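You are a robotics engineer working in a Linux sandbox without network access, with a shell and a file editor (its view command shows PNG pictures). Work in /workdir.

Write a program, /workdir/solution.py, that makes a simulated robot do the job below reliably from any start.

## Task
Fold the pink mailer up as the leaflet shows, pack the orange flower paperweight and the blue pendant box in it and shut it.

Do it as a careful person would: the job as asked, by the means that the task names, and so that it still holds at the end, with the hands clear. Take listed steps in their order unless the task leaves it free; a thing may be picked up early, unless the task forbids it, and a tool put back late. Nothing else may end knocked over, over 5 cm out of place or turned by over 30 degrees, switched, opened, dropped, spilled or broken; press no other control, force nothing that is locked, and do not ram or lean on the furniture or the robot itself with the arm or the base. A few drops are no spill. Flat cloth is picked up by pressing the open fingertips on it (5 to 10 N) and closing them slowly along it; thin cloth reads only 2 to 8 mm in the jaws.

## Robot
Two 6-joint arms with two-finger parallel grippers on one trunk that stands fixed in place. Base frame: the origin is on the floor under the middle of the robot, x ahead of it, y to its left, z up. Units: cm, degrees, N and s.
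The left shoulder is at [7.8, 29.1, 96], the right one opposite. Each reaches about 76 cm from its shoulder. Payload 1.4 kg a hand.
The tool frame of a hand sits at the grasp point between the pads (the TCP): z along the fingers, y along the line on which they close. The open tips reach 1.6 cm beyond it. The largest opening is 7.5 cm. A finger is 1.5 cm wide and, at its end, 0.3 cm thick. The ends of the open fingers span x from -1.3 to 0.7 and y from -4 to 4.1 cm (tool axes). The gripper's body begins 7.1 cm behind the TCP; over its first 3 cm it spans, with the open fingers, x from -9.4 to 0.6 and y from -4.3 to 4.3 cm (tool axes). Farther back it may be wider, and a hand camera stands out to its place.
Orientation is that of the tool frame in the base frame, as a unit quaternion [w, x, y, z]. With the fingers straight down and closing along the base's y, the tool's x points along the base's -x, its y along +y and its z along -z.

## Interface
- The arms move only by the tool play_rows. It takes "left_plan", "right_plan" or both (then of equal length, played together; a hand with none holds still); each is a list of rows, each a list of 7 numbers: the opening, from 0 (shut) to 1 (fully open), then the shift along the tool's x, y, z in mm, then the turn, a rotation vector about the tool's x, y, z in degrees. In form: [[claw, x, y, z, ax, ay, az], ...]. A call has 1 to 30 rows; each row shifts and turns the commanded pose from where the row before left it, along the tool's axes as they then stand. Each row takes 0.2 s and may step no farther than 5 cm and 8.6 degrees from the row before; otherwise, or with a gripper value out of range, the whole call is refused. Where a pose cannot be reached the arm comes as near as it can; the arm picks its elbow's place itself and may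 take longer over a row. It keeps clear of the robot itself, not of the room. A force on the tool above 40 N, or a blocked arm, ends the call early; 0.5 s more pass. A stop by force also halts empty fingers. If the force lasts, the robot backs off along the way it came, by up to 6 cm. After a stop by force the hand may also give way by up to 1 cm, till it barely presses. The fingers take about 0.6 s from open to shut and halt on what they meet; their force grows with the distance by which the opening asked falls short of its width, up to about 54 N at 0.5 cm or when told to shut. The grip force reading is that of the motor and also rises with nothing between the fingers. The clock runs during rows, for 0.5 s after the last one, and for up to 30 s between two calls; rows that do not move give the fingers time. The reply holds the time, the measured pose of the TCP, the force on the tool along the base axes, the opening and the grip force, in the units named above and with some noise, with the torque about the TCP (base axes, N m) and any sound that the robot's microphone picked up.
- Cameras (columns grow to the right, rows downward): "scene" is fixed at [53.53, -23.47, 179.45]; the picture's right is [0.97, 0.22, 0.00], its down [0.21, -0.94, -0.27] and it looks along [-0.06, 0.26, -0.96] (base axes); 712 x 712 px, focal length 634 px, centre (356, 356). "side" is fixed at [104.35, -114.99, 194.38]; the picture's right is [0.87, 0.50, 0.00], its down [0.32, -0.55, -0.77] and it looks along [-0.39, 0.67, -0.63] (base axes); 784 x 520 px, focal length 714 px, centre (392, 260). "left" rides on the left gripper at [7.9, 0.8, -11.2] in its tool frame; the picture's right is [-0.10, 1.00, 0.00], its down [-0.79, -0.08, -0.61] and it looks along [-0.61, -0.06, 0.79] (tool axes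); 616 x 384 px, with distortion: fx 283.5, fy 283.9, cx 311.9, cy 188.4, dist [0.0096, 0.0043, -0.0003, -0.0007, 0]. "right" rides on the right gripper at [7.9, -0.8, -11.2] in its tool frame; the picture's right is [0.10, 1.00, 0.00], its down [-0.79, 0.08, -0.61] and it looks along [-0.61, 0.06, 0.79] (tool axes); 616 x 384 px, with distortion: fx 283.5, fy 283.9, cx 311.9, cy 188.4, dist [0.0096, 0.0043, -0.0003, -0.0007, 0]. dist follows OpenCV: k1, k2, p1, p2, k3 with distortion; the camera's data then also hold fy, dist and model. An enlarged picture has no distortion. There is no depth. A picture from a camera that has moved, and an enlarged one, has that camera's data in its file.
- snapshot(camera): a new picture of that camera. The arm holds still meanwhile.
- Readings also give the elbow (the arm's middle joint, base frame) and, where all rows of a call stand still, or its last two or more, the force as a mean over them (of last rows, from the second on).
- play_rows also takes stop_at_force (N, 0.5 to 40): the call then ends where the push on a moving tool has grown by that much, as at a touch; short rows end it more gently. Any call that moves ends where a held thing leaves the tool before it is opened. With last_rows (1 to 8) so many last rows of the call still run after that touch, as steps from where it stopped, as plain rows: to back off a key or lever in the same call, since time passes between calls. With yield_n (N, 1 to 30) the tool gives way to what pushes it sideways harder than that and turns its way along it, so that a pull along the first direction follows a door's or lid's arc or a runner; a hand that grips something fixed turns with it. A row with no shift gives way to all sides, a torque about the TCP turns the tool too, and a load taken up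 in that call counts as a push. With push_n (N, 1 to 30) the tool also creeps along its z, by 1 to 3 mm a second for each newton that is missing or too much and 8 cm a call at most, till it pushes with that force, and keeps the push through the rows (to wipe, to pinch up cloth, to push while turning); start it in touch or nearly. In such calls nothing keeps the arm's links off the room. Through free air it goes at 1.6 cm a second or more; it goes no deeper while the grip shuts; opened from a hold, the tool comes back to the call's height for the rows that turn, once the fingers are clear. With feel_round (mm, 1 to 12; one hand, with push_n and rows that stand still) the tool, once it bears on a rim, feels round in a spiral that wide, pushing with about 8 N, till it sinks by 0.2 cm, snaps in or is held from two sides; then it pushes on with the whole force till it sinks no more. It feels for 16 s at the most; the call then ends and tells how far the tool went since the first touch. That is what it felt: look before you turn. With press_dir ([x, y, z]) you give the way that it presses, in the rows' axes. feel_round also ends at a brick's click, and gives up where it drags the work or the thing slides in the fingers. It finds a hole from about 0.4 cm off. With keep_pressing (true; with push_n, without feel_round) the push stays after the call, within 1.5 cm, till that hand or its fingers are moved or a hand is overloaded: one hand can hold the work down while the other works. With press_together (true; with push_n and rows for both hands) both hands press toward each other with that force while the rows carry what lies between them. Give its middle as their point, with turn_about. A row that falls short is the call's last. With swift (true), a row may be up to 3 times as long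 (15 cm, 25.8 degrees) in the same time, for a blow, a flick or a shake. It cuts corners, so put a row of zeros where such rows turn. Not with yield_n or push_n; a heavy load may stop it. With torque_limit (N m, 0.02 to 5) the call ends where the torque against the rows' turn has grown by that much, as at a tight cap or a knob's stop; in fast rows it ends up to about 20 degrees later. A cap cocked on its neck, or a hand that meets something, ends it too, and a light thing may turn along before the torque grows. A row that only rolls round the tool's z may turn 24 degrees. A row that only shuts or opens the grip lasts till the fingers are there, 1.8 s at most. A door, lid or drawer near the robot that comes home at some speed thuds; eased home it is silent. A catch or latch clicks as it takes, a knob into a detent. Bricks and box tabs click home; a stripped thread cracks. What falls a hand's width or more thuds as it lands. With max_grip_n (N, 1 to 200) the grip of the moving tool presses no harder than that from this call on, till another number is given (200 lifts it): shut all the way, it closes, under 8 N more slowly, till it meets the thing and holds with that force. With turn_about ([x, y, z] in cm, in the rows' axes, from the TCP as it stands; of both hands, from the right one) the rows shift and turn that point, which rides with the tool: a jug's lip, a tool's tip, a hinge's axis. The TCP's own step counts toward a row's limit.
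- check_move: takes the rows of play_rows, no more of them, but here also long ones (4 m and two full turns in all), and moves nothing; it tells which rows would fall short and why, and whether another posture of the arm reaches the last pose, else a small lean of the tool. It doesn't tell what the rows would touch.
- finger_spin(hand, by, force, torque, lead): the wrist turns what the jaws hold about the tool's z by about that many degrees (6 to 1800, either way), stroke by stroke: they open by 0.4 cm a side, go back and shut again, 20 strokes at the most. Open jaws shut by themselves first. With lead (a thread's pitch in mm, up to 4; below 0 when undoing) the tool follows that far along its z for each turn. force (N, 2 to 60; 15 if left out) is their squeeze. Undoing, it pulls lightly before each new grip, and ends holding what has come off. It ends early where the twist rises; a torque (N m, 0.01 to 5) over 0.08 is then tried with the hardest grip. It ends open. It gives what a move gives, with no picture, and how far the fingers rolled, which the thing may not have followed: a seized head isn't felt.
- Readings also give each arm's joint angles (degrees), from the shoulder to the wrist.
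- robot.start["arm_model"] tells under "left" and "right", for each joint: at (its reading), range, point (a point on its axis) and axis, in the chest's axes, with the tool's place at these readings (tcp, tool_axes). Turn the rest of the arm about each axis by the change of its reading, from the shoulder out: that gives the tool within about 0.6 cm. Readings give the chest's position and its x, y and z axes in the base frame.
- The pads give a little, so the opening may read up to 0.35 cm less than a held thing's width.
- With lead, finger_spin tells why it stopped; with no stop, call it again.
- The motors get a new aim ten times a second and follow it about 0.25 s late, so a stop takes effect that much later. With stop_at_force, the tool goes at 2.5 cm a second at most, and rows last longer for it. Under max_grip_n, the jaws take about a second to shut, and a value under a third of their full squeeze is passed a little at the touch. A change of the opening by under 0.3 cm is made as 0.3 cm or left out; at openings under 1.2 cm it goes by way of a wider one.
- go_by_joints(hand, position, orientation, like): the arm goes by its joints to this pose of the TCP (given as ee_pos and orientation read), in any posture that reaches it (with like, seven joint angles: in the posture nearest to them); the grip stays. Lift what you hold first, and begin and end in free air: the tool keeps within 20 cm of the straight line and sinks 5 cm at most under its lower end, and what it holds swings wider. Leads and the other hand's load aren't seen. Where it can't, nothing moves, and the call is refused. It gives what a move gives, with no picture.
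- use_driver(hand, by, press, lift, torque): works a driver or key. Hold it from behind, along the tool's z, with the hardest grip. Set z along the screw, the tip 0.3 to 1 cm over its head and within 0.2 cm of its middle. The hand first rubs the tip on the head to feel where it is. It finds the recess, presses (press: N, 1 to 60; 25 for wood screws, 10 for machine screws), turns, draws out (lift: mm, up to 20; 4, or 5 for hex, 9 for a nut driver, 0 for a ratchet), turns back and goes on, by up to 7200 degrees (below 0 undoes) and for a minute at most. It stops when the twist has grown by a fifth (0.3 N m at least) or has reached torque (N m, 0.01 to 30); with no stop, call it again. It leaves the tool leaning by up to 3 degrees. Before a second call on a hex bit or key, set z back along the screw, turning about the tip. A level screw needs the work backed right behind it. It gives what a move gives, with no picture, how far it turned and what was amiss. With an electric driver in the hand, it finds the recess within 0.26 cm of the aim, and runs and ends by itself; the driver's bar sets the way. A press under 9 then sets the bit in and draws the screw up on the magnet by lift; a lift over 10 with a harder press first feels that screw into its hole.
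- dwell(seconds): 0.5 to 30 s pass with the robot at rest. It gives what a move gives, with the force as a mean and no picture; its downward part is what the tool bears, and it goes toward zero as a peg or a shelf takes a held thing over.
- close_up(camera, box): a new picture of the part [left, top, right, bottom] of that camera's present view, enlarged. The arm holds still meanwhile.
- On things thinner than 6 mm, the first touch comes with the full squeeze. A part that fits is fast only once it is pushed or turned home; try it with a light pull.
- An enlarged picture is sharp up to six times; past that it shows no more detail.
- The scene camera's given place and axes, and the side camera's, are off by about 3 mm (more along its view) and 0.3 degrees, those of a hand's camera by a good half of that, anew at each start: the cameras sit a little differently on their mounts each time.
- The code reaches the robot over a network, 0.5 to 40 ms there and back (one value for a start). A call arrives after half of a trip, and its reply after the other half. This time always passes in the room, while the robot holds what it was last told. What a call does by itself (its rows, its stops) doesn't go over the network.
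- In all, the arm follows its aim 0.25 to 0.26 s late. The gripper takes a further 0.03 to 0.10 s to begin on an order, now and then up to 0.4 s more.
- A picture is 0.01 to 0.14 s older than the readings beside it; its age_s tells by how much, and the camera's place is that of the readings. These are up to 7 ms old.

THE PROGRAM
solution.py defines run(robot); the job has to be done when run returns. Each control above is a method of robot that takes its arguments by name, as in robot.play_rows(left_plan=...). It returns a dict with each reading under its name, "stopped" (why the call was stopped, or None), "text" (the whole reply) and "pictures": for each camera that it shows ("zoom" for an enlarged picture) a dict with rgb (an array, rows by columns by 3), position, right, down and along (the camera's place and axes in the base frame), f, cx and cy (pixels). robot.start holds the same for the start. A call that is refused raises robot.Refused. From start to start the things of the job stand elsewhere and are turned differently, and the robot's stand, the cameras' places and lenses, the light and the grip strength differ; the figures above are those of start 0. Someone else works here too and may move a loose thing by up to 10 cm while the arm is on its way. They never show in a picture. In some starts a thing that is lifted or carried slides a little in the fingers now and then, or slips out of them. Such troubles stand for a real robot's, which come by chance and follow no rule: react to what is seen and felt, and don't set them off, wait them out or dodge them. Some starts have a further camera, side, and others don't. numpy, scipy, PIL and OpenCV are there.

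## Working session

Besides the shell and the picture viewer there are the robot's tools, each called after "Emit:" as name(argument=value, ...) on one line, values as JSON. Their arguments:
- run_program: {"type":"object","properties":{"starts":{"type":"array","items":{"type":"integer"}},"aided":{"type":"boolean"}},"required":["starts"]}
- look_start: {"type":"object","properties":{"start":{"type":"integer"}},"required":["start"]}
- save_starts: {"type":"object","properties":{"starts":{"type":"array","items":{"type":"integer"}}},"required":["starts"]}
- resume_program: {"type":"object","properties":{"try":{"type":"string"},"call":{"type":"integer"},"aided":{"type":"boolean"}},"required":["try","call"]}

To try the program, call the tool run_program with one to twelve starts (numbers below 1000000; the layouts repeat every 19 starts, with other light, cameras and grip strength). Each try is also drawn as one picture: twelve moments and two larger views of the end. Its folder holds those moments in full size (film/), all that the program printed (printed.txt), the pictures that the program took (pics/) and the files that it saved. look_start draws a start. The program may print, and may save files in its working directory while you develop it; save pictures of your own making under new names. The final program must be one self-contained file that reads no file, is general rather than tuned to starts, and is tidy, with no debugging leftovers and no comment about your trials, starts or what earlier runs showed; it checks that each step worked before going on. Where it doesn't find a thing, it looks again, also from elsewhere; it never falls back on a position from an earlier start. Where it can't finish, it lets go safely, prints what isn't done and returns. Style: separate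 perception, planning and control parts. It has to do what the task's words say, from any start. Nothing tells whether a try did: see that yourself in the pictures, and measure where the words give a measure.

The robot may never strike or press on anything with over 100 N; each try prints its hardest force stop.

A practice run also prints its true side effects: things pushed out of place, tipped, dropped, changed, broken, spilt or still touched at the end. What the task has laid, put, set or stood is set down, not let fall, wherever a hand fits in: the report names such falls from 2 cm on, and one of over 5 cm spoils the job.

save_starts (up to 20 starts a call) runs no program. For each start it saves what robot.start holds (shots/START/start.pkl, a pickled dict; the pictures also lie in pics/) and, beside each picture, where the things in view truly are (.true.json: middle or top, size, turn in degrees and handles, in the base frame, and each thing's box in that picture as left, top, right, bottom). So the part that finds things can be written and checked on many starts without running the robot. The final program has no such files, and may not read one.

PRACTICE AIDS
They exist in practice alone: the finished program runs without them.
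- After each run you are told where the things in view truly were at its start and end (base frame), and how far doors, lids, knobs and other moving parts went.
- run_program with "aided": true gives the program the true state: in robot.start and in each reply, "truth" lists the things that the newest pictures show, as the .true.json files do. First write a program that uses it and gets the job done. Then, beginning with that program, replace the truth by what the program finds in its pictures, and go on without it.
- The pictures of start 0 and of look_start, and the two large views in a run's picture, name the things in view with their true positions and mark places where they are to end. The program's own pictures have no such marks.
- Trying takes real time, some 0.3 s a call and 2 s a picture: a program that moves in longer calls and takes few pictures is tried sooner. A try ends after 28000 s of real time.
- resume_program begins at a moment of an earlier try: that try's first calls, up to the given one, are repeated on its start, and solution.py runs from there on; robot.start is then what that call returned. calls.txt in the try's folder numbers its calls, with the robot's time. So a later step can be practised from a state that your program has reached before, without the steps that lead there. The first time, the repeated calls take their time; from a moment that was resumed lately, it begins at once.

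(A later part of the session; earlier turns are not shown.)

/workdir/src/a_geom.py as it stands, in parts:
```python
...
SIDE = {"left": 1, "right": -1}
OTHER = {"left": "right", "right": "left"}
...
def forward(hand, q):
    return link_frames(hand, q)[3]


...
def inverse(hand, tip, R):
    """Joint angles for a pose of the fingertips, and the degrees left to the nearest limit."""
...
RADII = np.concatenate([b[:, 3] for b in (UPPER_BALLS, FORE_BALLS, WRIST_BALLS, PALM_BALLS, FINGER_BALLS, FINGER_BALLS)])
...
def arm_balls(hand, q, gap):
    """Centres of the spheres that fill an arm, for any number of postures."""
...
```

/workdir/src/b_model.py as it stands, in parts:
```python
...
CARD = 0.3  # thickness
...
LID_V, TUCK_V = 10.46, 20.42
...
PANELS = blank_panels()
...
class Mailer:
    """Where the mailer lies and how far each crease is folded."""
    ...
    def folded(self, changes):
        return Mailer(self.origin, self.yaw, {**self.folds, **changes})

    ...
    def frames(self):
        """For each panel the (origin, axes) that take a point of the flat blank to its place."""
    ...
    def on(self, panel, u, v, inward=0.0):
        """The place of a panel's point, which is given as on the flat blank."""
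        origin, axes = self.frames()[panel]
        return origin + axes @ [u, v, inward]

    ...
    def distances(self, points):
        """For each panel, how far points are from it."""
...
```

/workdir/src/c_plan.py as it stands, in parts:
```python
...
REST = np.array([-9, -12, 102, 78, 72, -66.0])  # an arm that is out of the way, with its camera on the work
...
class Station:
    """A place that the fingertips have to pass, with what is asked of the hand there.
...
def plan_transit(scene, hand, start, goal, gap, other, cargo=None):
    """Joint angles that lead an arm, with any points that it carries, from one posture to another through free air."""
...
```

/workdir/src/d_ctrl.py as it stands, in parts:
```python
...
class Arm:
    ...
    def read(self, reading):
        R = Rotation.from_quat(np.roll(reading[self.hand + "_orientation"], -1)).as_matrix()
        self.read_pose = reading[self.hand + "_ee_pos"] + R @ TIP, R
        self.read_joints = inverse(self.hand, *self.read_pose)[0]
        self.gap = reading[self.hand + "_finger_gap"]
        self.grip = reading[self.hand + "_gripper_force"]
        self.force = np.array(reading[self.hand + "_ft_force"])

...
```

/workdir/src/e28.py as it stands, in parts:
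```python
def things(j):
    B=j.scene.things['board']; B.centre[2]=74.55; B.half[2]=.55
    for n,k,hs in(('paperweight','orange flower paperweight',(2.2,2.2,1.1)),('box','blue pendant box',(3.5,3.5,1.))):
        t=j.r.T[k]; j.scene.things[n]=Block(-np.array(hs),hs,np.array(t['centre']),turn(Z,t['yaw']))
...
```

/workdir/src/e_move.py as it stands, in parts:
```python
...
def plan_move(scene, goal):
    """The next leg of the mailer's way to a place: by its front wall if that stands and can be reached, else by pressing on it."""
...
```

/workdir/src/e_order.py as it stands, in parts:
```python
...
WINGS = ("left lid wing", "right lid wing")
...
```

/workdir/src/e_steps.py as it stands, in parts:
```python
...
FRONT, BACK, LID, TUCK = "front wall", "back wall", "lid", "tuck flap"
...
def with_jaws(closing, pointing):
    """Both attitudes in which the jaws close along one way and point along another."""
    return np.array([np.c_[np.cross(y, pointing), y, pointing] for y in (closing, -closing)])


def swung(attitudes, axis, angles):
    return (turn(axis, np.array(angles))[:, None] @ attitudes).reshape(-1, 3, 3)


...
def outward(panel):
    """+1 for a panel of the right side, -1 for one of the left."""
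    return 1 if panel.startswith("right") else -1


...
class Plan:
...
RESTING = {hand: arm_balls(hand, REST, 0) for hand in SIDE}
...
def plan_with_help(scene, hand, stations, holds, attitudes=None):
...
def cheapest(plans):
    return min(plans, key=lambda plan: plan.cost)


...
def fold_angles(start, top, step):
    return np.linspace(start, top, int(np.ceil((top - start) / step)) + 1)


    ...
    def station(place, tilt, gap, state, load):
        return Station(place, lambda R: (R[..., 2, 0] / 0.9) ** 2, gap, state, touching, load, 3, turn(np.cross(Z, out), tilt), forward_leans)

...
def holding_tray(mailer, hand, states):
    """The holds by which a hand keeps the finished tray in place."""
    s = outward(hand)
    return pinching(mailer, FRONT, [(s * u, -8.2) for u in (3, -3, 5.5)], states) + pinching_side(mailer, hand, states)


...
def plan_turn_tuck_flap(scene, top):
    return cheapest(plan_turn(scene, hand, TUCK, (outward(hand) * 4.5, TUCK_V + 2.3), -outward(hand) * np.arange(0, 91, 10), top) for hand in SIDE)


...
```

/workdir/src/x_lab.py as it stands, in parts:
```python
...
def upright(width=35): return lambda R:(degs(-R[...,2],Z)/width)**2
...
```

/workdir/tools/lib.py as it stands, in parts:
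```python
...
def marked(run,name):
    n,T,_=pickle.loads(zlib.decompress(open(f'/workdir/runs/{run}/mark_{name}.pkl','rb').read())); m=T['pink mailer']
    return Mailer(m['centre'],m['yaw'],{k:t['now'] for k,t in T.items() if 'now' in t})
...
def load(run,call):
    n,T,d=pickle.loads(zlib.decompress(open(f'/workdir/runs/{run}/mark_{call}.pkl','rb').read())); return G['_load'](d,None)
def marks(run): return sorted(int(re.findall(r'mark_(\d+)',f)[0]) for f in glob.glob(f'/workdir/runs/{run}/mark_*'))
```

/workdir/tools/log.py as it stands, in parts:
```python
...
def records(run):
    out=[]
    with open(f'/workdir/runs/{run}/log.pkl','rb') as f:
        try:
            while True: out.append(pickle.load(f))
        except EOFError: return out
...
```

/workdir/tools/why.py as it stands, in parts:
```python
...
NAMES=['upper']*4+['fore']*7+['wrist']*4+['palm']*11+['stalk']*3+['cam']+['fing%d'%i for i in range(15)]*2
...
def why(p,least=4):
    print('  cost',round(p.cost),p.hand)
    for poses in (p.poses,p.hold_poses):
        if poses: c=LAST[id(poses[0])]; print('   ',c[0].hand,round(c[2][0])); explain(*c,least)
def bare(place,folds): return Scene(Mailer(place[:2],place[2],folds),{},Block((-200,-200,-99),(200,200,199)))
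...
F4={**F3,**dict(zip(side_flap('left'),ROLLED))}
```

```bash
cd /workdir && ./py 500 <<'EOF'
from why import *
from lib import load,marked
from log import records
np.set_printoptions(precision=1,suppress=True,linewidth=200)
job=load('107_start114',779); sc=job.scene
p=plan_turn_tuck_flap(sc,90); why(p)
print({k:(b.centre.round(1),b.half.round(1)) for k,b in sc.things.items()})
job=load('107_start114',792); sc=job.scene; m=sc.mailer
p=plan_move(sc,np.array([45.83,28.45,-139.5])); print(p.hand,p.cost,p.end)
goal=inverse('right',p.poses[0].tip,p.poses[0].R)[0]
way=plan_transit(sc,'right',REST,goal,3.4,RESTING['left'])
for qa,qb in zip([REST,*way],way):
  for q in np.linspace(qa,qb,9):
    b=arm_balls('right',q,3.4); t=forward('right',q)[0]
    d={k:(v-RADII) for k,v in m.distances(b).items()}; k=min(d,key=lambda k:d[k].min())
    print('  ',(t-m.origin)@m.axes,k,'%.1f'%d[k].min(),NAMES[d[k].argmin()],q)
EOF
grep -c "isn't where it was" runs/10[2467]_*/printed.txt | grep -v ':0'
```

```text
  cost 88 right
    right 9
    r6 like 0 right lid wing:fing5=0.2 reach/j4=1.1
    left 75
    l1 like 0 front wall:fing8=0.7 table:cam=0.8
    l2 like 0 left lid wing:palm=0.7 front wall:fing8=0.7
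    l3 like 0 left lid wing:palm=0.7 front wall:fing8=0.7
    l4 like 0 left lid wing:palm=0.7 front wall:fing8=0.7
    l5 like 0 tuck flap:palm=0.3 left lid wing:palm=0.7
    l6 like 0 tuck flap:palm=-0.3 left lid wing:palm=0.7
    l7 like 0 tuck flap:palm=-0.3 left lid wing:palm=0.7
{'leaflet': (array([66. , 52. , 81.2]), array([21. , 12.5, 15.5])), 'wall': (array([  2.9,  74.4, 134. ]), array([15., 45., 60.])), 'board': (array([ 58.4, -12.8,  74.6]), array([11. ,  6.5,  0.6]))}
right 9.937700013486124 [  44.6   23.4 -120.1]
   [54.2  6.  28.1] back wall 39.2 palm [ -9. -12. 102.  78.  72. -66.]
   [51.2  9.4 28.2] back wall 36.5 palm [ -4.4  -7.2  98.4  72.2  72.4 -62.9]
   [47.6 12.4 28.4] back wall 33.4 palm [  0.3  -2.4  94.9  66.4  72.9 -59.7]
   [43.5 14.9 28.4] lid 31.7 palm [  4.9   2.4  91.3  60.6  73.3 -56.6]
   [38.9 16.9 28.4] lid 28.4 palm [  9.5   7.2  87.7  54.8  73.8 -53.5]
   [34.  18.2 28.4] lid 24.8 palm [ 14.2  12.   84.1  49.   74.2 -50.4]
   [28.7 18.9 28.3] lid 23.0 fing13 [ 18.8  16.8  80.6  43.2  74.7 -47.2]
   [23.3 18.9 28.1] right lid wing 19.6 fing10 [ 23.4  21.6  77.   37.3  75.1 -44.1]
   [17.8 18.  27.9] right lid wing 15.6 fing10 [ 28.1  26.5  73.4  31.5  75.6 -41. ]
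   [17.8 18.  27.9] right lid wing 15.6 fing10 [ 28.1  26.5  73.4  31.5  75.6 -41. ]
   [14.6 16.1 26.8] right lid wing 12.6 fing7 [ 31.5  30.   70.3  31.1  75.9 -36.9]
   [11.5 13.9 25.7] right lid wing 9.5 fing4 [ 34.9  33.5  67.1  30.7  76.3 -32.8]
   [ 8.6 11.3 24.6] right lid wing 6.5 fing0 [ 38.4  37.1  63.9  30.3  76.6 -28.7]
   [ 5.8  8.6 23.3] tuck flap 4.4 fing0 [ 41.8  40.6  60.8  29.9  77.  -24.6]
   [ 3.3  5.5 22. ] tuck flap 1.6 fing0 [ 45.2  44.1  57.6  29.4  77.3 -20.5]
   [ 0.9  2.2 20.7] tuck flap 0.9 fing0 [ 48.7  47.6  54.4  29.   77.7 -16.4]
   [-1.2 -1.3 19.3] tuck flap 2.0 fing3 [ 52.1  51.2  51.3  28.6  78.  -12.3]
   [-3.  -5.  17.8] tuck flap 4.4 palm [55.6 54.7 48.1 28.2 78.4 -8.2]
   [-3.  -5.  17.8] tuck flap 4.4 palm [55.6 54.7 48.1 28.2 78.4 -8.2]
   [-3.2 -4.9 16.5] tuck flap 3.6 palm [55.6 55.3 49.9 25.8 78.4 -8.2]
   [-3.3 -4.9 15.3] tuck flap 3.0 palm [55.6 55.9 51.6 23.5 78.4 -8.2]
   [-3.3 -4.9 14. ] tuck flap 2.7 palm [55.6 56.5 53.3 21.1 78.4 -8.2]
   [-3.3 -4.9 12.8] tuck flap 2.8 palm [55.6 57.1 55.1 18.8 78.4 -8.2]
   [-3.3 -4.9 11.5] tuck flap 2.7 palm [55.6 57.7 56.8 16.4 78.4 -8.2]
   [-3.3 -4.9 10.3] tuck flap 2.7 palm [55.6 58.3 58.6 14.1 78.4 -8.2]
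   [-3.1 -4.9  9. ] tuck flap 2.8 palm [55.6 58.9 60.3 11.8 78.4 -8.2]
   [-3.  -5.   7.8] front wall 2.1 cam [55.6 59.5 62.   9.4 78.4 -8.2]
runs/102_start79/printed.txt:1
runs/102_start83/printed.txt:2
runs/104_start95/printed.txt:1
runs/104_start98/printed.txt:1
runs/106_start105/printed.txt:1
runs/106_start108/printed.txt:2
runs/107_start114/printed.txt:1
runs/107_start117/printed.txt:1
runs/107_start120/printed.txt:6
runs/107_start122/printed.txt:1
```

```bash
cd /workdir && sed -n '/^def search_mailer/,$p' src/b_sight.py; sed -n '/def in_place/,$p' src/b_eyes.py
```

```text
def search_mailer(view, mailer, turns, within=np.inf):
    """The place, within some distance of the one thought, at which the mailer's shape covers the pink of a view best."""
    cell, count = 0.4, 170
    pink = view.pink - 0.4 * (1 - view.pink) * (1 - view.hidden)
    reach = np.linspace(-1, 1, 2 * count + 1) * count * cell
    seen = view.read(pink, view.project(mailer.origin + reach[:, None, None] * Y + reach[:, None] * X))
    near, options = np.uint8(np.hypot(*(np.indices((count + 1, count + 1)) - count / 2)) * cell < within), []
    for angle in turns:
        turned, shape = Mailer(mailer.origin, mailer.yaw + angle, mailer.folds), np.zeros((count + 1, count + 1), np.float32)
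        for name, (origin, axes) in turned.frames().items():
            shadow = view.on_level(view.project(origin + PANELS[name][3] @ axes.T), TABLE) - mailer.origin
            cv2.fillPoly(shape, [np.int32(8 * (shadow[:, :2] / cell + count / 2))], 1, shift=3)
        shape -= 0.5 * (cv2.dilate(shape, np.ones((5, 5))) - shape)
        _, score, _, corner = cv2.minMaxLoc(cv2.matchTemplate(seen, shape, cv2.TM_CCORR), near)
        options.append((score, angle, corner))
    _, angle, corner = max(options)
    return Mailer(mailer.origin[:2] + (np.array(corner) - count / 2) * cell, mailer.yaw + angle, mailer.folds)


def carried_by(panel):
    """A panel and all that hang on it."""
    return [panel] + [name for child, (parent, *_) in PANELS.items() if parent == panel for name in carried_by(child)]


def nudged(mailer, x):
    """A mailer with its place, its turn and, as far as they are given, its folds changed."""
    changes = np.r_[0, x[3:], np.zeros(len(PANELS))]
    return Mailer(mailer.origin[:2] + x[:2], mailer.yaw + x[2], {name: fold + change for (name, fold), change in zip(mailer.folds.items(), changes)})


def panned(view, twist):
    return view.moved(view.eye, 0, rot_exp(twist))


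def aimed(view, mailer, spread, reaches):
    """A view with its camera so turned that it shows the mailer in its place."""
    return panned(view, adjust(lambda x: [(mailer, panned(view, x))], [spread] * 3, reaches))


def fit_place(view, mailer):
    return nudged(mailer, adjust(lambda x: [(nudged(mailer, x), view)], [1, 1, 3], (1.2, 0.7, 0.45, 0.3)))


def cover(view, mailer):
    """By how many square cm the pink outweighs the rest within the mailer's outline; on its base, anything may lie."""
    shape = np.zeros(view.pink.shape, np.uint8)
    for name, (origin, axes) in mailer.frames().items():
        corners = origin + PANELS[name][3] @ axes.T
        cv2.fillPoly(shape, [np.int32(8 * view.project(corners))], 2 if name == "base" else 1, shift=3)
    votes = np.where(shape == 2, 1, 2 * view.pink - 1)[(shape > 0) & (view.hidden < 0.5)]
    return votes.sum() * (view.depth(mailer.origin) / view.f) ** 2


def fold_options(mailer, panel):
    """The folds that a panel may have, each with those that may go with it."""
    lowest = 0 if PANELS[panel][0] == "base" else -52 if "ear" in panel or panel == "lid" else -12
    for angle in np.arange(lowest, 121, 2 if panel in ("back wall", "lid") else 4):
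        yield {panel: angle}
        if panel == "lid" and 60 < angle < 88:
            yield {panel: angle, "tuck flap": np.interp(angle, [60, 68, 91], [107, 102, 88])}
        if "outer wall" in panel and angle < 70:
            yield from (dict(zip(carried_by(panel), (angle, *folds))) for folds in ((0, 25), (55, 36)))


def search_fold(views, mailer, panel):
    """The mailer with a panel so folded that it, and what hangs on it, matches the views best."""

    def likeness(state):
        support = sum(Edges(state, view, 0.25, PANELS if panel == "lid" else carried_by(panel)).support + 0.6 * cover(view, state) for view in views)
        return support - sum(abs(state.folds[name] - mailer.folds[name]) for name in PANELS) / 30

    return max((mailer.folded(folds) for folds in fold_options(mailer, panel)), key=likeness)


def is_covered(view, mailer, panel):
    points = rim_points(mailer, RIM_PANELS == list(PANELS).index(panel))[0]
    return view.read(view.hidden, view.project(points[None]), 1).mean() > 0.5


def ill_fitting(views, mailer):
    """The panels whose borders aren't where the views should show them."""
    edges = [Edges(mailer, view, 0.3) for view in views]
    matches, panels = np.concatenate([e.matches for e in edges]), np.concatenate([RIM_PANELS[e.which] for e in edges])
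    return [name for k, name in enumerate(PANELS) if k and (panels == k).sum() > 8 and matches[panels == k].mean() < 0.3]


def lid_contrast(view, mailer):
    """How much darker a view is just outside the lid's three free edges than just inside them."""
    corners = np.array([(-WING_U, LID_V), (-WING_U, TUCK_V + 0.08), (WING_U, TUCK_V + 0.08), (WING_U, LID_V)])
    spots, inward = np.linspace(corners[:-1], corners[1:], 31)[3:-3], 0.15 * np.array([(1, 0), (0, -1), (-1, 0)])
    origin, axes = mailer.frames()["lid"]
    inside, outside = (view.project(origin + np.insert(spots + s * inward, 2, -CARD / 2, -1) @ axes.T) for s in (1, -1))
    darker = 1 - view.read(view.bright, outside) / np.maximum(view.read(view.bright, inside), 0.001)
    return (np.clip(darker, -0.3, 0.3) * (view.read(view.hidden, inside, 1) < 0.5)).mean(0).sum()


def fit_lid(views, mailer):
    """A lid that is nearly shut has pink all round it, so it is told by its edges' shadows; without them it isn't taken as shut."""
    if mailer.folds["lid"] < 66:
        return mailer
    states = [mailer.folded({"lid": angle}) for angle in range(66, 95)]
    contrasts = [sum(lid_contrast(view, state) for view in views) for state in states]
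    return states[np.argmax(contrasts)] if max(contrasts) > 0.9 else mailer.folded({"lid": min(mailer.folds["lid"], 87)})


def fit_mailer(above, others, mailer, doubtful=()):
    """The mailer as views show it, from a guess that may be far out at the folds of the doubtful panels."""
    mailer = fit_place(above, mailer)
    others = [aimed(view, mailer, 0.5, (0.8, 0.5, 0.3)) for view in others]
    for panel in doubtful:
        mailer = search_fold((above, *others), mailer, panel)
    spreads = [0.5, 0.5, 2] + [6 if name in doubtful else 2.5 for name in PANELS][1:]

    def model(x):
        state, twists = nudged(mailer, x[:len(spreads)]), x[len(spreads):].reshape(-1, 3)
        return [(state, above)] + [(state, panned(view, twist)) for view, twist in zip(others, twists)]

    fitted = model(adjust(model, spreads + [0.3] * 3 * len(others), (0.6, 0.45, 0.3, 0.2, 0.2)))
    mailer, views = fitted[0][0], [view for _, view in fitted]
    more = [panel for panel in ill_fitting(views, mailer) if panel not in doubtful]
    return fit_mailer(above, views[1:], mailer, [panel for panel in PANELS if panel in (*doubtful, *more)]) if more else fit_lid(views, mailer)


def agreement(view, mailer, reach=0.3):
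    """The share of the mailer's borders that a view shows in their places, and their number."""
    matches = Edges(mailer, view, reach).matches
    return matches.sum() / (len(matches) + 5), len(matches)
    def in_place(self, mailer):
        """Whether the mailer still lies where it is taken to be."""
        view = self.view_of(mailer)
        seen = fit_place(view, mailer)
        share, count = agreement(view, seen)
        return count < 40 or share > 0.4 and np.linalg.norm(seen.origin - mailer.origin) < 0.45 and abs(seen.yaw - mailer.yaw) < 2

    def glance(self, mailer):
        """The mailer with its place and its standing back wall as they are now, if one view shows that clearly."""
        view = self.view_of(mailer)
        placed = fit_place(view, mailer)
        options = (placed.folded({"back wall": angle}) for angle in range(79, 98, 2))
        seen = max(options, key=lambda state: Edges(state, view, 0.3, carried_by("back wall")).support)
        share, count = agreement(view, seen)
        return seen if share > 0.45 and count > 60 and np.linalg.norm(seen.origin - mailer.origin) < 2.5 else mailer

    def mounting_error(self, hand, views):
        """How far a hand's camera sits from its given place, by where it sees the open fingers, and how unsure that is."""
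        (place, axes), lens = self.mounts[hand], self.lenses[hand]
        ends = (FINGER_ENDS - place) @ axes
        pixels = lambda shift: lens.centre + lens.f * (ends - shift)[:, :2] / (ends - shift)[:, 2:]
        seen = np.array([[find_finger_end(view, near) for near in pixels(0)] for view in views]).reshape(-1, 2, 2)
        if np.isfinite(seen).sum(0).min() < 2:
            return np.zeros(3), 0.2
        return least_squares(lambda shift: (pixels(shift) - np.nanmedian(seen, 0)).ravel(), np.zeros(3)).x, 0.04

    def calibrate(self, mailer, shots):
        """Finds the cameras' errors and the arms' misreadings for which pictures, as given, all show the same mailer."""
        mounts = {hand: self.mounting_error(hand, [view for camera, view in shots if camera == hand]) for hand in SIDE}

        def parts(x):
            errors, misreadings = {"scene": x[3:9]}, {"scene": None}
            for hand, values in zip(SIDE, x[9:].reshape(2, 15)):
                errors[hand], misreadings[hand] = values[:6] + np.r_[mounts[hand][0], 0, 0, 0], Misreading(hand, values[6:12], values[12:])
            return errors, misreadings

        def model(x):
            state, (errors, misreadings) = nudged(mailer, x[:3]), parts(x)
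            return [(state, self.corrected(camera, view, errors[camera], misreadings[camera])) for camera, view in shots]

        spreads = [1, 1, 1, 0.3, 0.3, 0.5, 0.3, 0.3, 0.3]
        for hand in SIDE:
            spreads += [mounts[hand][1]] * 3 + [0.17] * 3 + [0.4] * 3 + [2.5] * 3 + [0.4, 0.3, 0.2]
        x = adjust(model, spreads, (4, 4, 3, 2, 1.4, 1, 0.7, 0.5, 0.4, 0.3, 0.3))
        self.errors, misreadings = parts(x)
        for hand, arm in self.arms.items():
            arm.learn(misreadings[hand])
        return [agreement(view, state, 0.5)[0] for state, view in model(x)]
```

```bash
cd /workdir && sed -n '/STAGE tuck the lid/,$p' runs/107_start120/printed.txt | grep -v '^$' | sed -E 's/ (R|L)(FE|BE|OW|WT|IW)=[-0-9]+//g' | cut -c1-200 | head -32; python3 tools/log.py 107_start120 711 785 l | cut -c1-170 | grep -v travel
```

```text
STAGE tuck the lid in
STEP bend the tuck flap call 684
  plan right 21
   in_place [-0.    0.01 -0.02] 0.89 128
LOOK [ 41.83  14.18 -87.86] FW=91 BW=90 L=-2 TF=44 RLW=91 LLW=92 cpu 6.2
TRUE [ 41.1  14.1 -88. ] FW=91 BW=90 L=-1 TF=43 RLW=90 LLW=91 | err [0.73 0.08 0.14]
MARK 711  stage 8 t 0 real 2313
STEP fold in the tuck flap call 711
  plan left 3
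   in_place [0.01 0.01 0.02] 0.93 249
LOOK [ 47.73  13.87 -87.92] FW=92 BW=92 L=28 TF=50 RLW=92 LLW=92 cpu 9.1
TRUE [ 46.9  13.8 -88. ] FW=91 BW=91 L=29 TF=49 RLW=90 LLW=91 | err [0.83 0.07 0.08]
MARK 738  stage 8 t 0 real 2378
STEP tip the lid again call 738
  plan left 7
   in_place [-0.03  0.04 -0.21] 0.80 46
LOOK [ 55.59  13.61 -86.88] FW=92 BW=91 L=43 TF=51 RLW=92 LLW=92 cpu 5.7
TRUE [ 54.9  13.5 -87. ] FW=90 BW=91 L=43 TF=49 RLW=90 LLW=91 | err [0.69 0.11 0.12]
MARK 762  stage 8 t 0 real 2443
STEP shut the lid call 762
  plan left 3
   in_place [ 0.02  0.02 -0.2 ] 0.89 107
TEXT 778 ['stopped in row 5 (left hand): the held thing left the tool; the commanded pose is now the measured one']
LOOK [ 48.04  15.03 -78.31] FW=25 BW=88 L=60 TF=71 RLW=116 LLW=122 cpu 51.4
TRUE [ 39.2  12.4 -78. ] FW=91 BW=89 L=35 TF=76 RLW=90 LLW=91 | err [ 8.84  2.63 -0.31] FW=-65 L=24 TF=-5 RLW=26 LLW=31
MARK 799  stage 8 t 0 real 2612
STEP shut the lid call 799
  plan left 0
   in_place [0.37 0.14 0.62] 0.25 52
Trying to shut the lid: the mailer isn't where it was
TEXT 804 ['left hand out of reach, approached as far as the arm can: row 1 (row 1: joint 4 at its end (1 is at the shoulder); short by 0.7 cm and 0.0 degrees)']
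LOOK [ 47.99  14.52 -78.36] FW=25 BW=86 L=84 TF=120 RLW=108 LLW=84 cpu 31.4
714 squeeze_flap>trim |L -0.1,7.6,20.5 lag 0.1,0.1,-0.2 ld 0,0,0 f 2,10,4 g 5.97/0
715 squeeze_flap>trim |L -0.1,7.7,19.9 lag 0.1,-0.0,0.4 ld 0,0,0 f -1,-4,-3 g 5.97/0
716 squeeze_flap>work |L -0.5,4.4,15.5 lag 0.5,1.2,-0.0 ld -0,-0,-5 f -1,-7,-8 g 5.97/1
717 steer>work |L -0.5,3.2,14.8 lag 0.5,2.2,-0.4 ld -0,-0,-5 f 1,-5,-9 g 5.70/2
718 steer>work |L -0.5,3.3,14.8 lag 0.5,2.1,-0.4 ld 1,2,-7 f 2,2,-10 g 5.70/2
719 steer>work |L 0.1,5.2,14.5 lag -0.1,0.2,-0.1 ld 2,4,-8 f 1,6,-9 g 5.70/2
720 steer>work |L 0.1,5.8,12.4 lag -0.1,-1.2,1.5 ld 2,4,-9 f -1,-6,-3 g 4.22/0
721 steer>work |L 0.0,6.0,13.0 lag -0.0,-1.5,0.9 ld 1,3,-5 f -1,-6,-0 g 4.22/0
722 steer>work |L -0.1,5.3,13.3 lag 0.1,-0.8,0.6 ld 0,1,-3 f -1,-5,1 g 4.22/0
723 steer>work |L -0.2,4.6,13.4 lag 0.2,-0.1,0.5 ld -0,-0,-1 f 0,-5,1 g 4.22/0
724 steer>work |L -0.1,4.0,12.7 lag 0.1,0.1,-0.1 ld -0,-0,-1 f -0,-9,-1 g 3.57/0
725 steer>work |L 0.0,3.8,12.2 lag -0.0,0.0,-0.7 ld 0,-0,1 f 0,-8,-1 g 3.61/0
726 steer>work |L 0.1,3.7,12.1 lag -0.1,0.1,-0.6 ld 0,0,-0 f 0,-5,-4 g 3.61/0
727 steer>work |L 0.1,3.7,12.0 lag -0.1,0.1,-0.5 ld 1,1,-2 f 1,1,-6 g 3.61/1
728 steer>work |L 0.1,3.7,11.6 lag -0.1,0.1,-0.1 ld 1,1,-3 f -1,-0,-5 g 3.61/1
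729 squeeze_flap>work |L 0.1,3.7,11.5 lag -0.1,0.1,-0.0 ld -0,-0,-2 f -0,-2,-2 g 3.61/0
730 squeeze_flap>wait |L 0.1,3.6,11.4 lag -0.1,0.1,0.0 ld -0,-0,-2 f -0,-2,-1 g 3.61/1
731 squeeze_flap>work |L -0.0,3.2,17.2 lag 0.0,0.1,0.3 ld 0,0,0 f 1,-0,4 g 6.50/0
741 squeeze_flap>trim |L 0.1,-1.1,19.1 lag -0.1,0.1,0.2 ld 0,0,0 f 1,1,3 g 6.00/0
742 squeeze_flap>trim |L 0.1,-0.9,19.4 lag -0.1,-0.1,-0.1 ld 0,0,0 f 1,2,3 g 6.00/0
743 squeeze_flap>work |L -0.1,-0.5,13.3 lag 0.1,0.4,0.8 ld 0,3,-4 f -2,1,-4 g 6.00/0
744 steer>work |L -0.0,-0.0,12.3 lag 0.0,0.4,0.9 ld 0,3,-4 f -2,-0,-4 g 5.70/0
745 steer>work |L -0.0,0.0,12.3 lag 0.0,0.4,0.9 ld -0,2,-3 f 1,4,-1 g 5.70/0
746 steer>work |L -0.1,0.2,12.4 lag 0.1,0.2,0.8 ld -0,2,-2 f 0,2,1 g 5.70/0
747 steer>work |L -0.2,0.6,13.1 lag 0.2,-0.2,0.0 ld -0,1,-0 f 1,2,2 g 5.70/0
748 steer>work |L -0.1,0.2,12.7 lag 0.1,-0.3,-0.4 ld 0,1,-0 f 0,-2,-4 g 4.10/0
749 steer>work |L -0.1,0.2,12.4 lag 0.1,-0.2,-0.2 ld 0,1,-1 f -1,-1,-4 g 4.10/0
750 steer>work |L 0.1,0.1,11.1 lag -0.1,0.2,-0.1 ld 0,1,-1 f -1,1,-5 g 3.69/0
751 steer>work |L 0.2,0.5,10.3 lag -0.2,0.1,-0.4 ld 0,0,0 f -1,0,-4 g 3.69/0
752 steer>work |L 0.2,0.6,10.2 lag -0.2,0.0,-0.3 ld 0,1,-1 f 1,1,-4 g 3.69/0
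753 squeeze_flap>work |L -0.7,-2.4,4.6 lag 0.7,1.3,2.1 ld 0,0,-3 f -1,-0,-4 g 3.38/0
754 squeeze_flap>wait |L -0.7,-2.2,5.0 lag 0.7,1.1,1.7 ld 0,0,-3 f -0,0,-4 g 3.38/0
755 squeeze_flap>work |L 0.0,-4.3,13.4 lag -0.0,0.0,-0.0 ld 0,0,0 f -3,-5,1 g 6.50/0
765 shut_lid>trim |L 0.3,-2.9,14.9 lag -0.3,0.0,0.1 ld 0,0,0 f -0,-1,-2 g 7.49/0
766 shut_lid>trim |L 0.2,-3.0,14.8 lag -0.2,0.1,0.2 ld 0,0,0 f -2,-5,-1 g 7.49/0
767 shut_lid |L -0.1,-2.4,10.4 lag 0.1,-0.5,-0.4 ld 0,0,0 f -0,0,-2 g 7.45/0
768 steer>work |L -0.1,-3.1,8.9 lag 0.1,-0.9,-0.8 ld 0,0,-2 f -2,-8,-4 g 7.45/4
769 steer>work |L -0.1,-3.2,8.9 lag 0.1,-0.8,-0.7 ld 0,-0,-3 f -0,-4,-6 g 7.49/6
770 steer>work |L 0.2,-0.8,10.5 lag -0.2,-2.3,-2.2 ld 1,-1,-4 f 2,5,-6 g 5.59/10
771 steer>work |L 0.1,-0.9,10.4 lag -0.1,-2.2,-2.2 ld 1,-2,-7 f 1,-2,-13 g 5.62/13
772 steer>work |L 0.2,0.6,10.5 lag -0.2,-3.1,-2.3 ld 1,-2,-9 f 3,4,-10 g 4.67/16
773 steer>work |L 0.3,0.6,10.3 lag -0.3,-3.2,-2.1 ld 1,-3,-8 f 3,-1,-11 g 4.56/19
774 steer>work |L 0.3,0.7,10.3 lag -0.3,-2.9,-2.1 ld 1,-4,-8 f 3,4,-10 g 4.52/23
775 steer>work |L 0.3,0.7,10.4 lag -0.3,-2.9,-2.2 ld 1,-4,-8 f 3,4,-9 g 4.48/23
776 steer>work |L 0.3,0.2,10.1 lag -0.3,-2.4,-2.2 ld 1,-4,-8 f 1,-7,-11 g 4.52/23
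777 steer>work |L 0.3,0.1,10.1 lag -0.3,-2.4,-2.1 ld 1,-4,-8 f 2,-6,-10 g 4.48/21
778 steer>work |L 0.4,-1.5,7.7 lag -0.4,-1.3,-1.3 ld 1,-4,-8 f -0,-1,-1 g 3.61/3 stopped in row 5 (left hand): the held thing left the tool; the commanded pose is now the
779 steer>work |L 0.3,-1.9,7.6 lag -0.3,-0.9,-1.2 ld 1,-4,-8 f 2,0,-13 g 3.65/4
780 steer>work |L 0.3,-1.9,7.6 lag -0.3,-0.9,-1.1 ld 1,-3,-8 f 2,4,-13 g 3.65/4
781 steer>work |L 0.4,-1.0,7.6 lag -0.4,-2.5,-1.5 ld 1,-3,-8 f 1,3,-11 g 4.64/3
782 steer>work |L 0.4,-1.0,7.6 lag -0.4,-2.5,-1.5 ld 1,-4,-8 f 1,3,-10 g 4.67/4
783 steer>work |L 0.4,-1.6,6.5 lag -0.4,-2.0,-0.9 ld 0,-4,-8 f 2,2,-10 g 4.64/2
784 steer>work |L 0.0,-4.1,6.2 lag -0.0,0.5,-0.6 ld 0,-5,-8 f 1,-0,-10 g 4.60/2
785 steer>work |L -0.0,-4.3,6.1 lag 0.0,0.8,-0.5 ld 0,-4,-8 f 1,4,-11 g 4.60/1
```

```bash
cd /workdir && cat > tools/tucks.py <<'EOF'
import sys,os
from lib import *
from log import records
for run in sorted(os.listdir('/workdir/runs')):
    if run[:3] not in sys.argv[1:] or not os.path.exists(f'/workdir/runs/{run}/log.pkl'): continue
    R={r['n']:r for r in records(run)}; text=open(f'/workdir/runs/{run}/printed.txt').read(); ms=marks(run)
    for name,n in re.findall(r'STEP (fold in the tuck flap|tip the lid.*) call (\d+)',text):
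        n=int(n); later=[k for k in ms if k>n]
        if not later: continue
        b=marked(run,later[0]); a=marked(run,n) if n in ms else b; line=''
        for k in range(n,later[0]):
            if k in R and 'squeeze_flap' in R[k]['chain'] and 'work' in R[k]['chain']:
                r=R[k]; h=list(r['kw'])[0][:-5]; x=r['arms'][h]; A=Mailer(r['place'][:2],r['place'][2]).axes; lag=(x['aim']-x['tip'])@A
                if line.count('|')<7: line+=' |%.1f %.1f,%.1f'%(x['agap'],lag[1],lag[2])
        print(run[:3],run[9:],n,name[:4],'L %d>%d TF %d>%d'%(a.folds[LID],b.folds[LID],a.folds[TUCK],b.folds[TUCK]),'slide %.1f'%((b.origin-a.origin)@a.axes)[1],line)
EOF
python3 tools/tucks.py 104 107 | cut -c1-200
```

```text
104 88 743 fold L -1>0 TF 45>81 slide -0.2  |3.6 0.4,0.6 |3.6 0.4,0.7 |3.6 0.4,0.7 |3.6 0.2,0.6 |3.6 0.1,0.4 |3.5 0.3,0.8 |6.5 0.1,0.4
104 88 759 tip  L 0>25 TF 81>81 slide -0.4  |3.6 0.3,0.8 |3.6 0.3,0.8 |3.6 0.3,0.8 |3.6 0.4,0.7 |3.6 -0.2,0.2 |3.5 0.3,0.0 |3.5 0.1,0.1
104 89 774 fold L 1>1 TF 47>81 slide -0.1  |3.6 -0.1,0.4 |3.6 -0.1,0.4 |3.6 -0.1,0.5 |3.6 0.0,0.5 |3.6 0.2,0.4 |3.5 0.0,0.4 |6.5 -0.6,0.0
104 89 790 tip  L 1>30 TF 81>81 slide -0.2  |3.6 0.1,0.7 |3.6 0.1,0.8 |3.6 0.0,0.8 |3.6 0.0,0.7 |3.6 0.0,0.6 |3.5 -0.2,0.2 |6.5 -0.4,0.1
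104 91 745 fold L -1>0 TF 45>81 slide 0.1  |3.6 0.7,0.3 |3.6 0.6,0.3 |3.6 0.5,0.3 |3.6 0.3,0.3 |3.5 0.3,0.2 |6.5 0.1,0.2
104 91 760 tip  L 0>32 TF 81>81 slide -0.2  |3.6 0.5,0.4 |3.6 0.5,0.4 |3.6 0.5,0.4 |3.6 0.4,0.4 |3.6 0.2,0.4 |3.5 0.4,0.4 |6.5 -2.9,6.8
104 92 781 fold L -1>0 TF 44>63 slide -1.0  |3.6 0.7,0.6 |3.6 0.6,0.6 |3.6 0.4,0.6 |3.6 0.4,0.6 |3.6 0.1,0.4 |3.5 0.6,0.8 |6.5 0.1,0.4
104 92 797 fold L 0>0 TF 63>72 slide -1.3  |3.6 0.5,0.7 |3.6 0.5,0.7 |3.6 0.5,0.7 |3.6 0.4,0.7 |3.6 0.4,0.6 |3.6 -0.0,0.4 |3.5 0.7,0.8
104 92 816 tip  L 0>28 TF 72>81 slide -0.7  |3.6 0.5,0.7 |3.6 0.6,0.8 |3.6 0.4,0.7 |3.6 0.1,0.6 |3.6 -0.3,0.2 |3.5 0.4,0.6 |6.5 -0.1,-0.1
104 93 738 fold L 0>0 TF 51>81 slide -0.1  |3.6 0.2,0.5 |3.6 0.2,0.6 |3.6 0.2,0.6 |3.6 0.3,0.6 |3.6 0.3,0.5 |3.5 0.2,0.6 |6.5 0.1,0.4
104 93 753 tip  L 0>30 TF 81>81 slide -0.7  |3.6 0.6,0.9 |3.6 0.6,0.9 |3.6 0.3,0.9 |3.6 0.1,0.7 |3.6 -0.1,0.4 |3.5 -4.1,-3.9 |3.5 0.2,0.3
104 94 769 fold L 1>0 TF 49>81 slide -0.3  |3.6 0.3,0.6 |3.6 0.2,0.6 |3.6 0.2,0.6 |3.6 0.4,0.6 |3.6 0.4,0.5 |3.5 0.4,0.6 |6.5 0.2,0.4
104 94 785 tip  L 0>32 TF 81>81 slide -0.3  |3.6 0.5,0.6 |3.6 0.5,0.6 |3.6 0.5,0.6 |3.6 0.3,0.6 |3.6 0.2,0.6 |3.5 0.2,0.2 |3.5 0.2,0.2
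104 95 738 fold L -1>0 TF 43>81 slide 0.4  |3.6 0.6,0.2 |3.6 0.6,0.2 |3.6 0.3,0.2 |3.6 0.0,0.2 |3.5 0.0,0.2 |6.5 0.1,0.1
104 95 753 tip  L 0>32 TF 81>81 slide 0.1  |3.6 0.4,0.5 |3.6 0.4,0.6 |3.6 0.3,0.6 |3.6 0.1,0.6 |3.6 0.2,0.5 |3.5 0.3,0.4 |6.5 -2.9,6.9
104 96 687 fold L -1>1 TF 44>81 slide 0.2  |3.6 0.7,0.4 |3.6 0.7,0.4 |3.6 0.6,0.4 |3.6 0.2,0.4 |3.5 0.1,0.4 |6.5 -0.0,0.4
104 96 702 tip  L 1>30 TF 81>82 slide -0.5  |3.6 0.5,0.6 |3.6 0.6,0.6 |3.6 0.5,0.7 |3.6 0.2,0.6 |3.6 -0.0,0.4 |3.5 0.4,0.7 |6.5 -0.2,-0.1
104 97 743 fold L 1>1 TF 50>81 slide 0.1  |3.6 0.3,0.2 |3.6 0.3,0.2 |3.5 0.2,0.2 |6.5 0.1,0.2
104 97 756 tip  L 1>32 TF 81>81 slide -0.0  |3.6 0.3,0.4 |3.6 0.3,0.5 |3.6 0.3,0.5 |3.6 0.3,0.5 |3.6 0.3,0.4 |3.6 0.3,0.4 |3.5 0.3,0.3
104 98 713 fold L -1>14 TF 43>68 slide 3.0  |3.6 1.7,-0.2 |3.6 1.8,-0.2 |3.6 0.6,-0.3 |3.6 -0.1,-0.3 |3.5 0.0,-0.3 |6.5 0.0,0.4
104 98 731 tip  L 14>37 TF 68>78 slide 2.0  |3.6 0.4,-0.2 |3.6 0.3,-0.2 |3.5 0.2,-0.1 |6.5 -0.1,0.1
104 98 776 tip  L 53>53 TF 59>74 slide 5.4  |3.6 -0.3,-0.0 |3.6 -0.3,-0.0 |3.5 0.7,1.6 |6.5 0.2,0.2
104 98 820 tip  L 53>53 TF 56>72 slide 5.8  |3.6 -0.1,0.0 |3.6 -0.1,0.1 |3.5 0.9,1.8 |6.5 0.0,0.3
104 98 836 tip  L 53>53 TF 72>72 slide 0.0 
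104 98 868 tip  L 53>53 TF 56>56 slide 0.0 
104 98 871 tip  L 53>53 TF 56>56 slide 0.0 
104 99 854 fold L 1>1 TF 49>81 slide -0.0  |3.6 0.3,0.4 |3.6 0.3,0.5 |3.6 0.3,0.5 |3.6 0.3,0.5 |3.6 0.3,0.5 |3.5 0.2,0.4 |6.5 0.3,0.2
104 99 870 tip  L 1>32 TF 81>81 slide 0.2  |3.6 0.1,0.4 |3.6 0.1,0.4 |3.6 0.2,0.5 |3.6 0.2,0.4 |3.5 0.3,0.3 |6.5 -2.9,6.6 |6.5 -0.0,-0.0
107 112 796 fold L 0>6 TF 43>79 slide 1.8  |6.0 1.4,0.6 |5.7 1.7,0.5 |5.7 1.5,0.6 |5.7 0.8,0.4 |5.7 -0.9,0.1 |4.1 -0.6,0.6 |4.1 -0.5,0.6
107 112 825 tip  L 6>33 TF 79>81 slide -0.7  |6.0 0.6,1.4 |5.7 0.9,1.2 |5.7 0.8,1.3 |5.7 0.0,0.8 |5.7 -0.3,0.5 |4.1 -0.4,-0.2 |4.1 -0.4,-0.2
107 113 756 fold L 0>0 TF 48>83 slide 0.7  |6.0 1.0,0.4 |5.7 1.2,0.4 |5.7 1.1,0.5 |5.7 0.6,0.4 |5.7 0.3,0.4 |4.1 -0.8,0.2 |4.1 -0.6,0.2
107 113 781 tip  L 0>33 TF 83>83 slide -0.5  |6.0 0.4,1.2 |5.7 0.6,1.2 |5.7 0.6,1.2 |5.7 0.3,0.8 |5.7 -0.2,0.1 |4.1 -0.4,-0.2 |3.6 -0.2,-0.5
107 114 801 tip  L 18>37 TF 0>0 slide 0.7  |6.0 0.2,1.3 |5.7 0.2,1.4 |5.7 0.1,1.2 |5.7 -0.0,0.1 |4.1 0.0,0.1 |3.6 -0.0,-0.2 |3.6 -0.4,-1.3
107 114 822 tip  L 37>38 TF 0>0 slide 1.3  |6.0 0.2,1.0 |5.7 0.1,1.0 |5.7 -0.1,0.7 |5.7 -0.3,-0.2 |4.1 0.0,0.2 |3.6 0.1,0.2 |3.6 -0.1,-0.3
107 115 716 fold L -1>1 TF 45>81 slide 0.5  |6.0 1.7,0.6 |5.7 2.1,0.5 |5.7 1.8,0.5 |5.7 0.3,0.0 |4.1 -0.9,-0.0 |4.1 -0.9,0.1 |4.1 -0.3,0.2
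107 115 743 tip  L 1>33 TF 81>81 slide 0.3  |6.0 1.0,1.4 |5.7 1.4,1.4 |5.7 1.1,1.3 |5.7 -0.2,0.4 |4.1 -0.6,-0.2 |4.1 -0.6,-0.2 |3.6 -0.4,-0.6
107 116 716 fold L -1>0 TF 51>82 slide 0.2  |6.0 1.4,0.5 |5.7 1.7,0.3 |5.7 1.2,0.4 |5.7 0.8,0.4 |5.7 -0.7,0.1 |4.1 -0.7,-0.3 |4.1 -0.1,0.1
107 116 742 tip  L 0>31 TF 82>82 slide -0.4  |6.0 0.7,1.2 |5.7 0.9,1.0 |5.7 0.9,1.0 |5.7 0.0,0.5 |4.1 -0.4,-0.0 |3.6 -0.4,-0.6 |3.6 -0.3,-0.4
107 117 648 fold L -1>1 TF 44>70 slide -1.0  |6.0 1.2,0.2 |5.7 1.8,-0.1 |5.7 1.7,-0.0 |5.7 1.0,-0.1 |5.7 -0.1,-0.2 |4.1 -1.5,1.1 |4.1 -0.4,1.2
107 117 680 tip  L 1>31 TF 70>77 slide -0.3  |6.0 0.9,1.2 |5.7 1.0,1.1 |5.7 0.9,1.1 |5.7 0.1,0.4 |4.1 -0.2,-0.1 |3.6 -0.1,-0.2 |3.6 -0.6,-0.5
107 119 718 fold L -1>0 TF 49>82 slide 0.4  |6.0 1.4,0.3 |5.7 1.4,0.2 |5.7 1.4,0.2 |5.7 0.8,0.2 |5.7 0.3,0.2 |4.1 -0.8,0.1 |4.1 -0.4,0.2
107 119 744 tip  L 0>32 TF 82>83 slide -0.2  |6.0 0.7,1.0 |5.7 0.7,0.5 |5.7 0.7,0.6 |5.7 0.5,0.5 |5.7 0.0,0.3 |4.1 -0.4,-0.2 |4.1 -0.3,-0.1
107 120 711 fold L -1>29 TF 43>48 slide 5.8  |6.0 1.2,-0.0 |5.7 2.2,-0.4 |5.7 2.1,-0.4 |5.7 0.2,-0.1 |4.1 -1.2,1.5 |4.1 -1.5,0.9 |4.1 -0.8,0.6
107 120 738 tip  L 29>43 TF 48>48 slide 8.0  |6.0 0.4,0.8 |5.7 0.4,0.9 |5.7 0.4,0.9 |5.7 0.2,0.8 |5.7 -0.2,0.0 |4.1 -0.3,-0.4 |4.1 -0.2,-0.2
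107 120 869 tip  L 36>36 TF 76>76 slide 0.0 
107 120 881 tip  L 36>36 TF 76>76 slide 0.0 
107 120 893 tip  L 36>45 TF 76>75 slide 1.8  |6.0 -0.3,-0.1 |5.7 -0.5,-0.3 |5.7 -0.4,-0.2 |4.1 -0.5,-0.4 |4.1 -0.3,-0.3 |3.6 -0.2,-0.6 |3.6 -0.2,-0.6
107 121 754 fold L 1>1 TF 46>80 slide 0.6  |6.0 1.2,0.5 |5.7 1.2,0.2 |5.7 1.2,0.2 |5.7 0.7,0.2 |5.7 0.2,0.0 |4.1 -0.8,0.3 |4.1 -0.7,0.3
107 121 778 tip  L 1>33 TF 80>80 slide -0.6  |6.0 0.9,1.3 |5.7 1.0,1.2 |5.7 0.8,1.2 |5.7 -0.1,0.3 |4.1 -0.4,-0.0 |3.6 -0.4,-0.4 |3.6 -0.3,-0.3
```

```bash
cd /workdir && grep -n "lid wing\|tuck flap\|\"lid\"" src/b_model.py | cut -c1-220; ./py 550 <<'EOF'
from why import *
import sol
def pt(scene,hand,u,v,lid,top):
    mailer=scene.mailer; panel=TUCK; spot=(outward(hand)*u,TUCK_V+v); leans=-outward(hand)*np.arange(0,91,10)
    axes = mailer.frames()[panel][1]
    attitudes = swung(with_jaws(axes[:, 2], -axes @ PANELS[panel][2]), axes[:, 2], leans)
    point, touching = mailer.on(panel, *spot), (panel,)
    stations = [Station(lambda R: point - 4.5 * R[..., 2], whichever, 3.5, touching=touching), Station(point, whichever, 3.5, touching=touching, steady=50)]
    angles = fold_angles(mailer.folds[panel], top, 19)[1:]
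    for l,angle in zip(np.linspace(mailer.folds[LID],lid,len(angles)+1)[1:],angles):
        state=mailer.folded({LID:l,panel:angle})
        stations.append(Station(state.on(panel, *spot), upright(150), CARD, state, touching, steady=50, turned=state.frames()[panel][1] @ axes.T))
    return plan_with_help(scene, hand, stations, holding_tray(mailer, OTHER[hand], [station.mailer for station in stations[2:]]), attitudes)
sc=bare((42,13,-81),{**F4,**dict.fromkeys(WINGS,90)})
for u,v,lid,top in ((4.5,2.3,-5,90),(4.5,2.3,-20,90),(4.5,2.3,-20,105),(4.5,2.3,-20,115),(3,2.3,-20,110),(4.5,2.3,-35,125),(1,2.5,-35,125)):
    p=cheapest(pt(sc,h,u,v,lid,top) for h in SIDE); print(u,v,lid,top,'pointing',(sc.mailer.axes.T@p.poses[-1].R[:,2]).round(2),'x',(sc.mailer.axes.T@p.poses[-1].R[:,0]).round(2)); why(p)
EOF
```

```text
24:        "lid": ("back wall", (0, LID_V), (0, 1), both([(7.74, 10.46), (7.74, 20.42)])),
25:        "tuck flap": ("lid", (0, TUCK_V), (0, 1), tuck),
34:            ("lid wing", "lid", WING_U, [(7.74, 10.7), (8.5, 10.85), (9.15, 11.2), (9.85, 11.8), (10.6, 12.6), (12.08, 14.96), (12.08, 18.2), (7.74, 19.75)]),
4.5 2.3 -5 90 pointing [-0.94  0.34 -0.03] x [ 0.34  0.94 -0.08]
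  cost 17 right
    right 7
    r6 like 0 right lid wing:fing5=0.6 reach/j4=0.9
    left 10
    l1 like 0 left lid wing:palm=0.8 tuck flap:wrist=0.9
    l2 like 0 tuck flap:wrist=0.1 left lid wing:palm=0.9
    l3 like 0 tuck flap:wrist=0.0 left lid wing:palm=0.9
    l4 like 0 tuck flap:wrist=0.6 left lid wing:palm=1.0
4.5 2.3 -20 90 pointing [-0.87  0.47 -0.17] x [ 0.5   0.81 -0.3 ]
  cost 8 right
    right 3
    left 5
    l1 like 0 left lid wing:palm=0.8 tuck flap:wrist=0.9
4.5 2.3 -20 105 pointing [-1. -0.  0.] x [ 0.    1.   -0.09]
  cost 78 right
    right 74
    r6 like 0 right lid wing:fing5=0.2
    r7 like 0 right lid wing:fing5=-0.5
    left 3
4.5 2.3 -20 115 pointing [-1. -0.  0.] x [0.   1.   0.09]
  cost 89 right
    right 85
    r7 like 0 right lid wing:fing5=-0.3
    r8 like 0 right lid wing:fing5=-0.5
    left 3
3 2.3 -20 110 pointing [-0.64  0.77 -0.  ] x [ 0.77  0.64 -0.  ]
  cost 34 right
    right 21
    r7 like 0 reach/j4=0.2 right lid wing:fing8=0.8
    left 10
    l1 like 0 front wall:fing5=0.5 left lid wing:palm=0.7
    l2 like 0 left lid wing:fing14=0.3 front wall:fing5=0.5
    l3 like 0 front wall:fing5=0.5 left lid wing:fing14=0.6
    l4 like 0 front wall:fing5=0.5 left lid wing:fing14=1.1
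    l7 like 0 front wall:fing5=0.5 senttrunk=0.7
    l8 like 0 front wall:fing5=0.5 senttrunk=0.7
4.5 2.3 -35 125 pointing [-0.34  0.94 -0.  ] x [ 0.94  0.34 -0.  ]
  cost 48 right
    right 28
    r0 like 0 reach/j4=0.0
    r1 like 0 reach/j4=0.2
    r8 like 0 arms=0.7 right lid wing:fing8=0.7
    left 17
    l1 like 0 front wall:fing5=0.5 left lid wing:palm=0.7
    l2 like 0 left lid wing:fing14=0.3 front wall:fing5=0.5
    l3 like 0 front wall:fing5=0.5 arms=0.7
    l4 like 0 arms=0.7 left lid wing:fing14=0.8
1 2.5 -35 125 pointing [-0.64  0.77 -0.  ] x [ 0.77  0.64 -0.  ]
  cost 36 right
    right 18
    left 14
    l1 like 0 left lid wing:palm=0.4 arms=1.0
    l2 like 0 left lid wing:fing14=0.1 arms=1.0
    l3 like 0 left lid wing:fing14=0.7 arms=1.0
```

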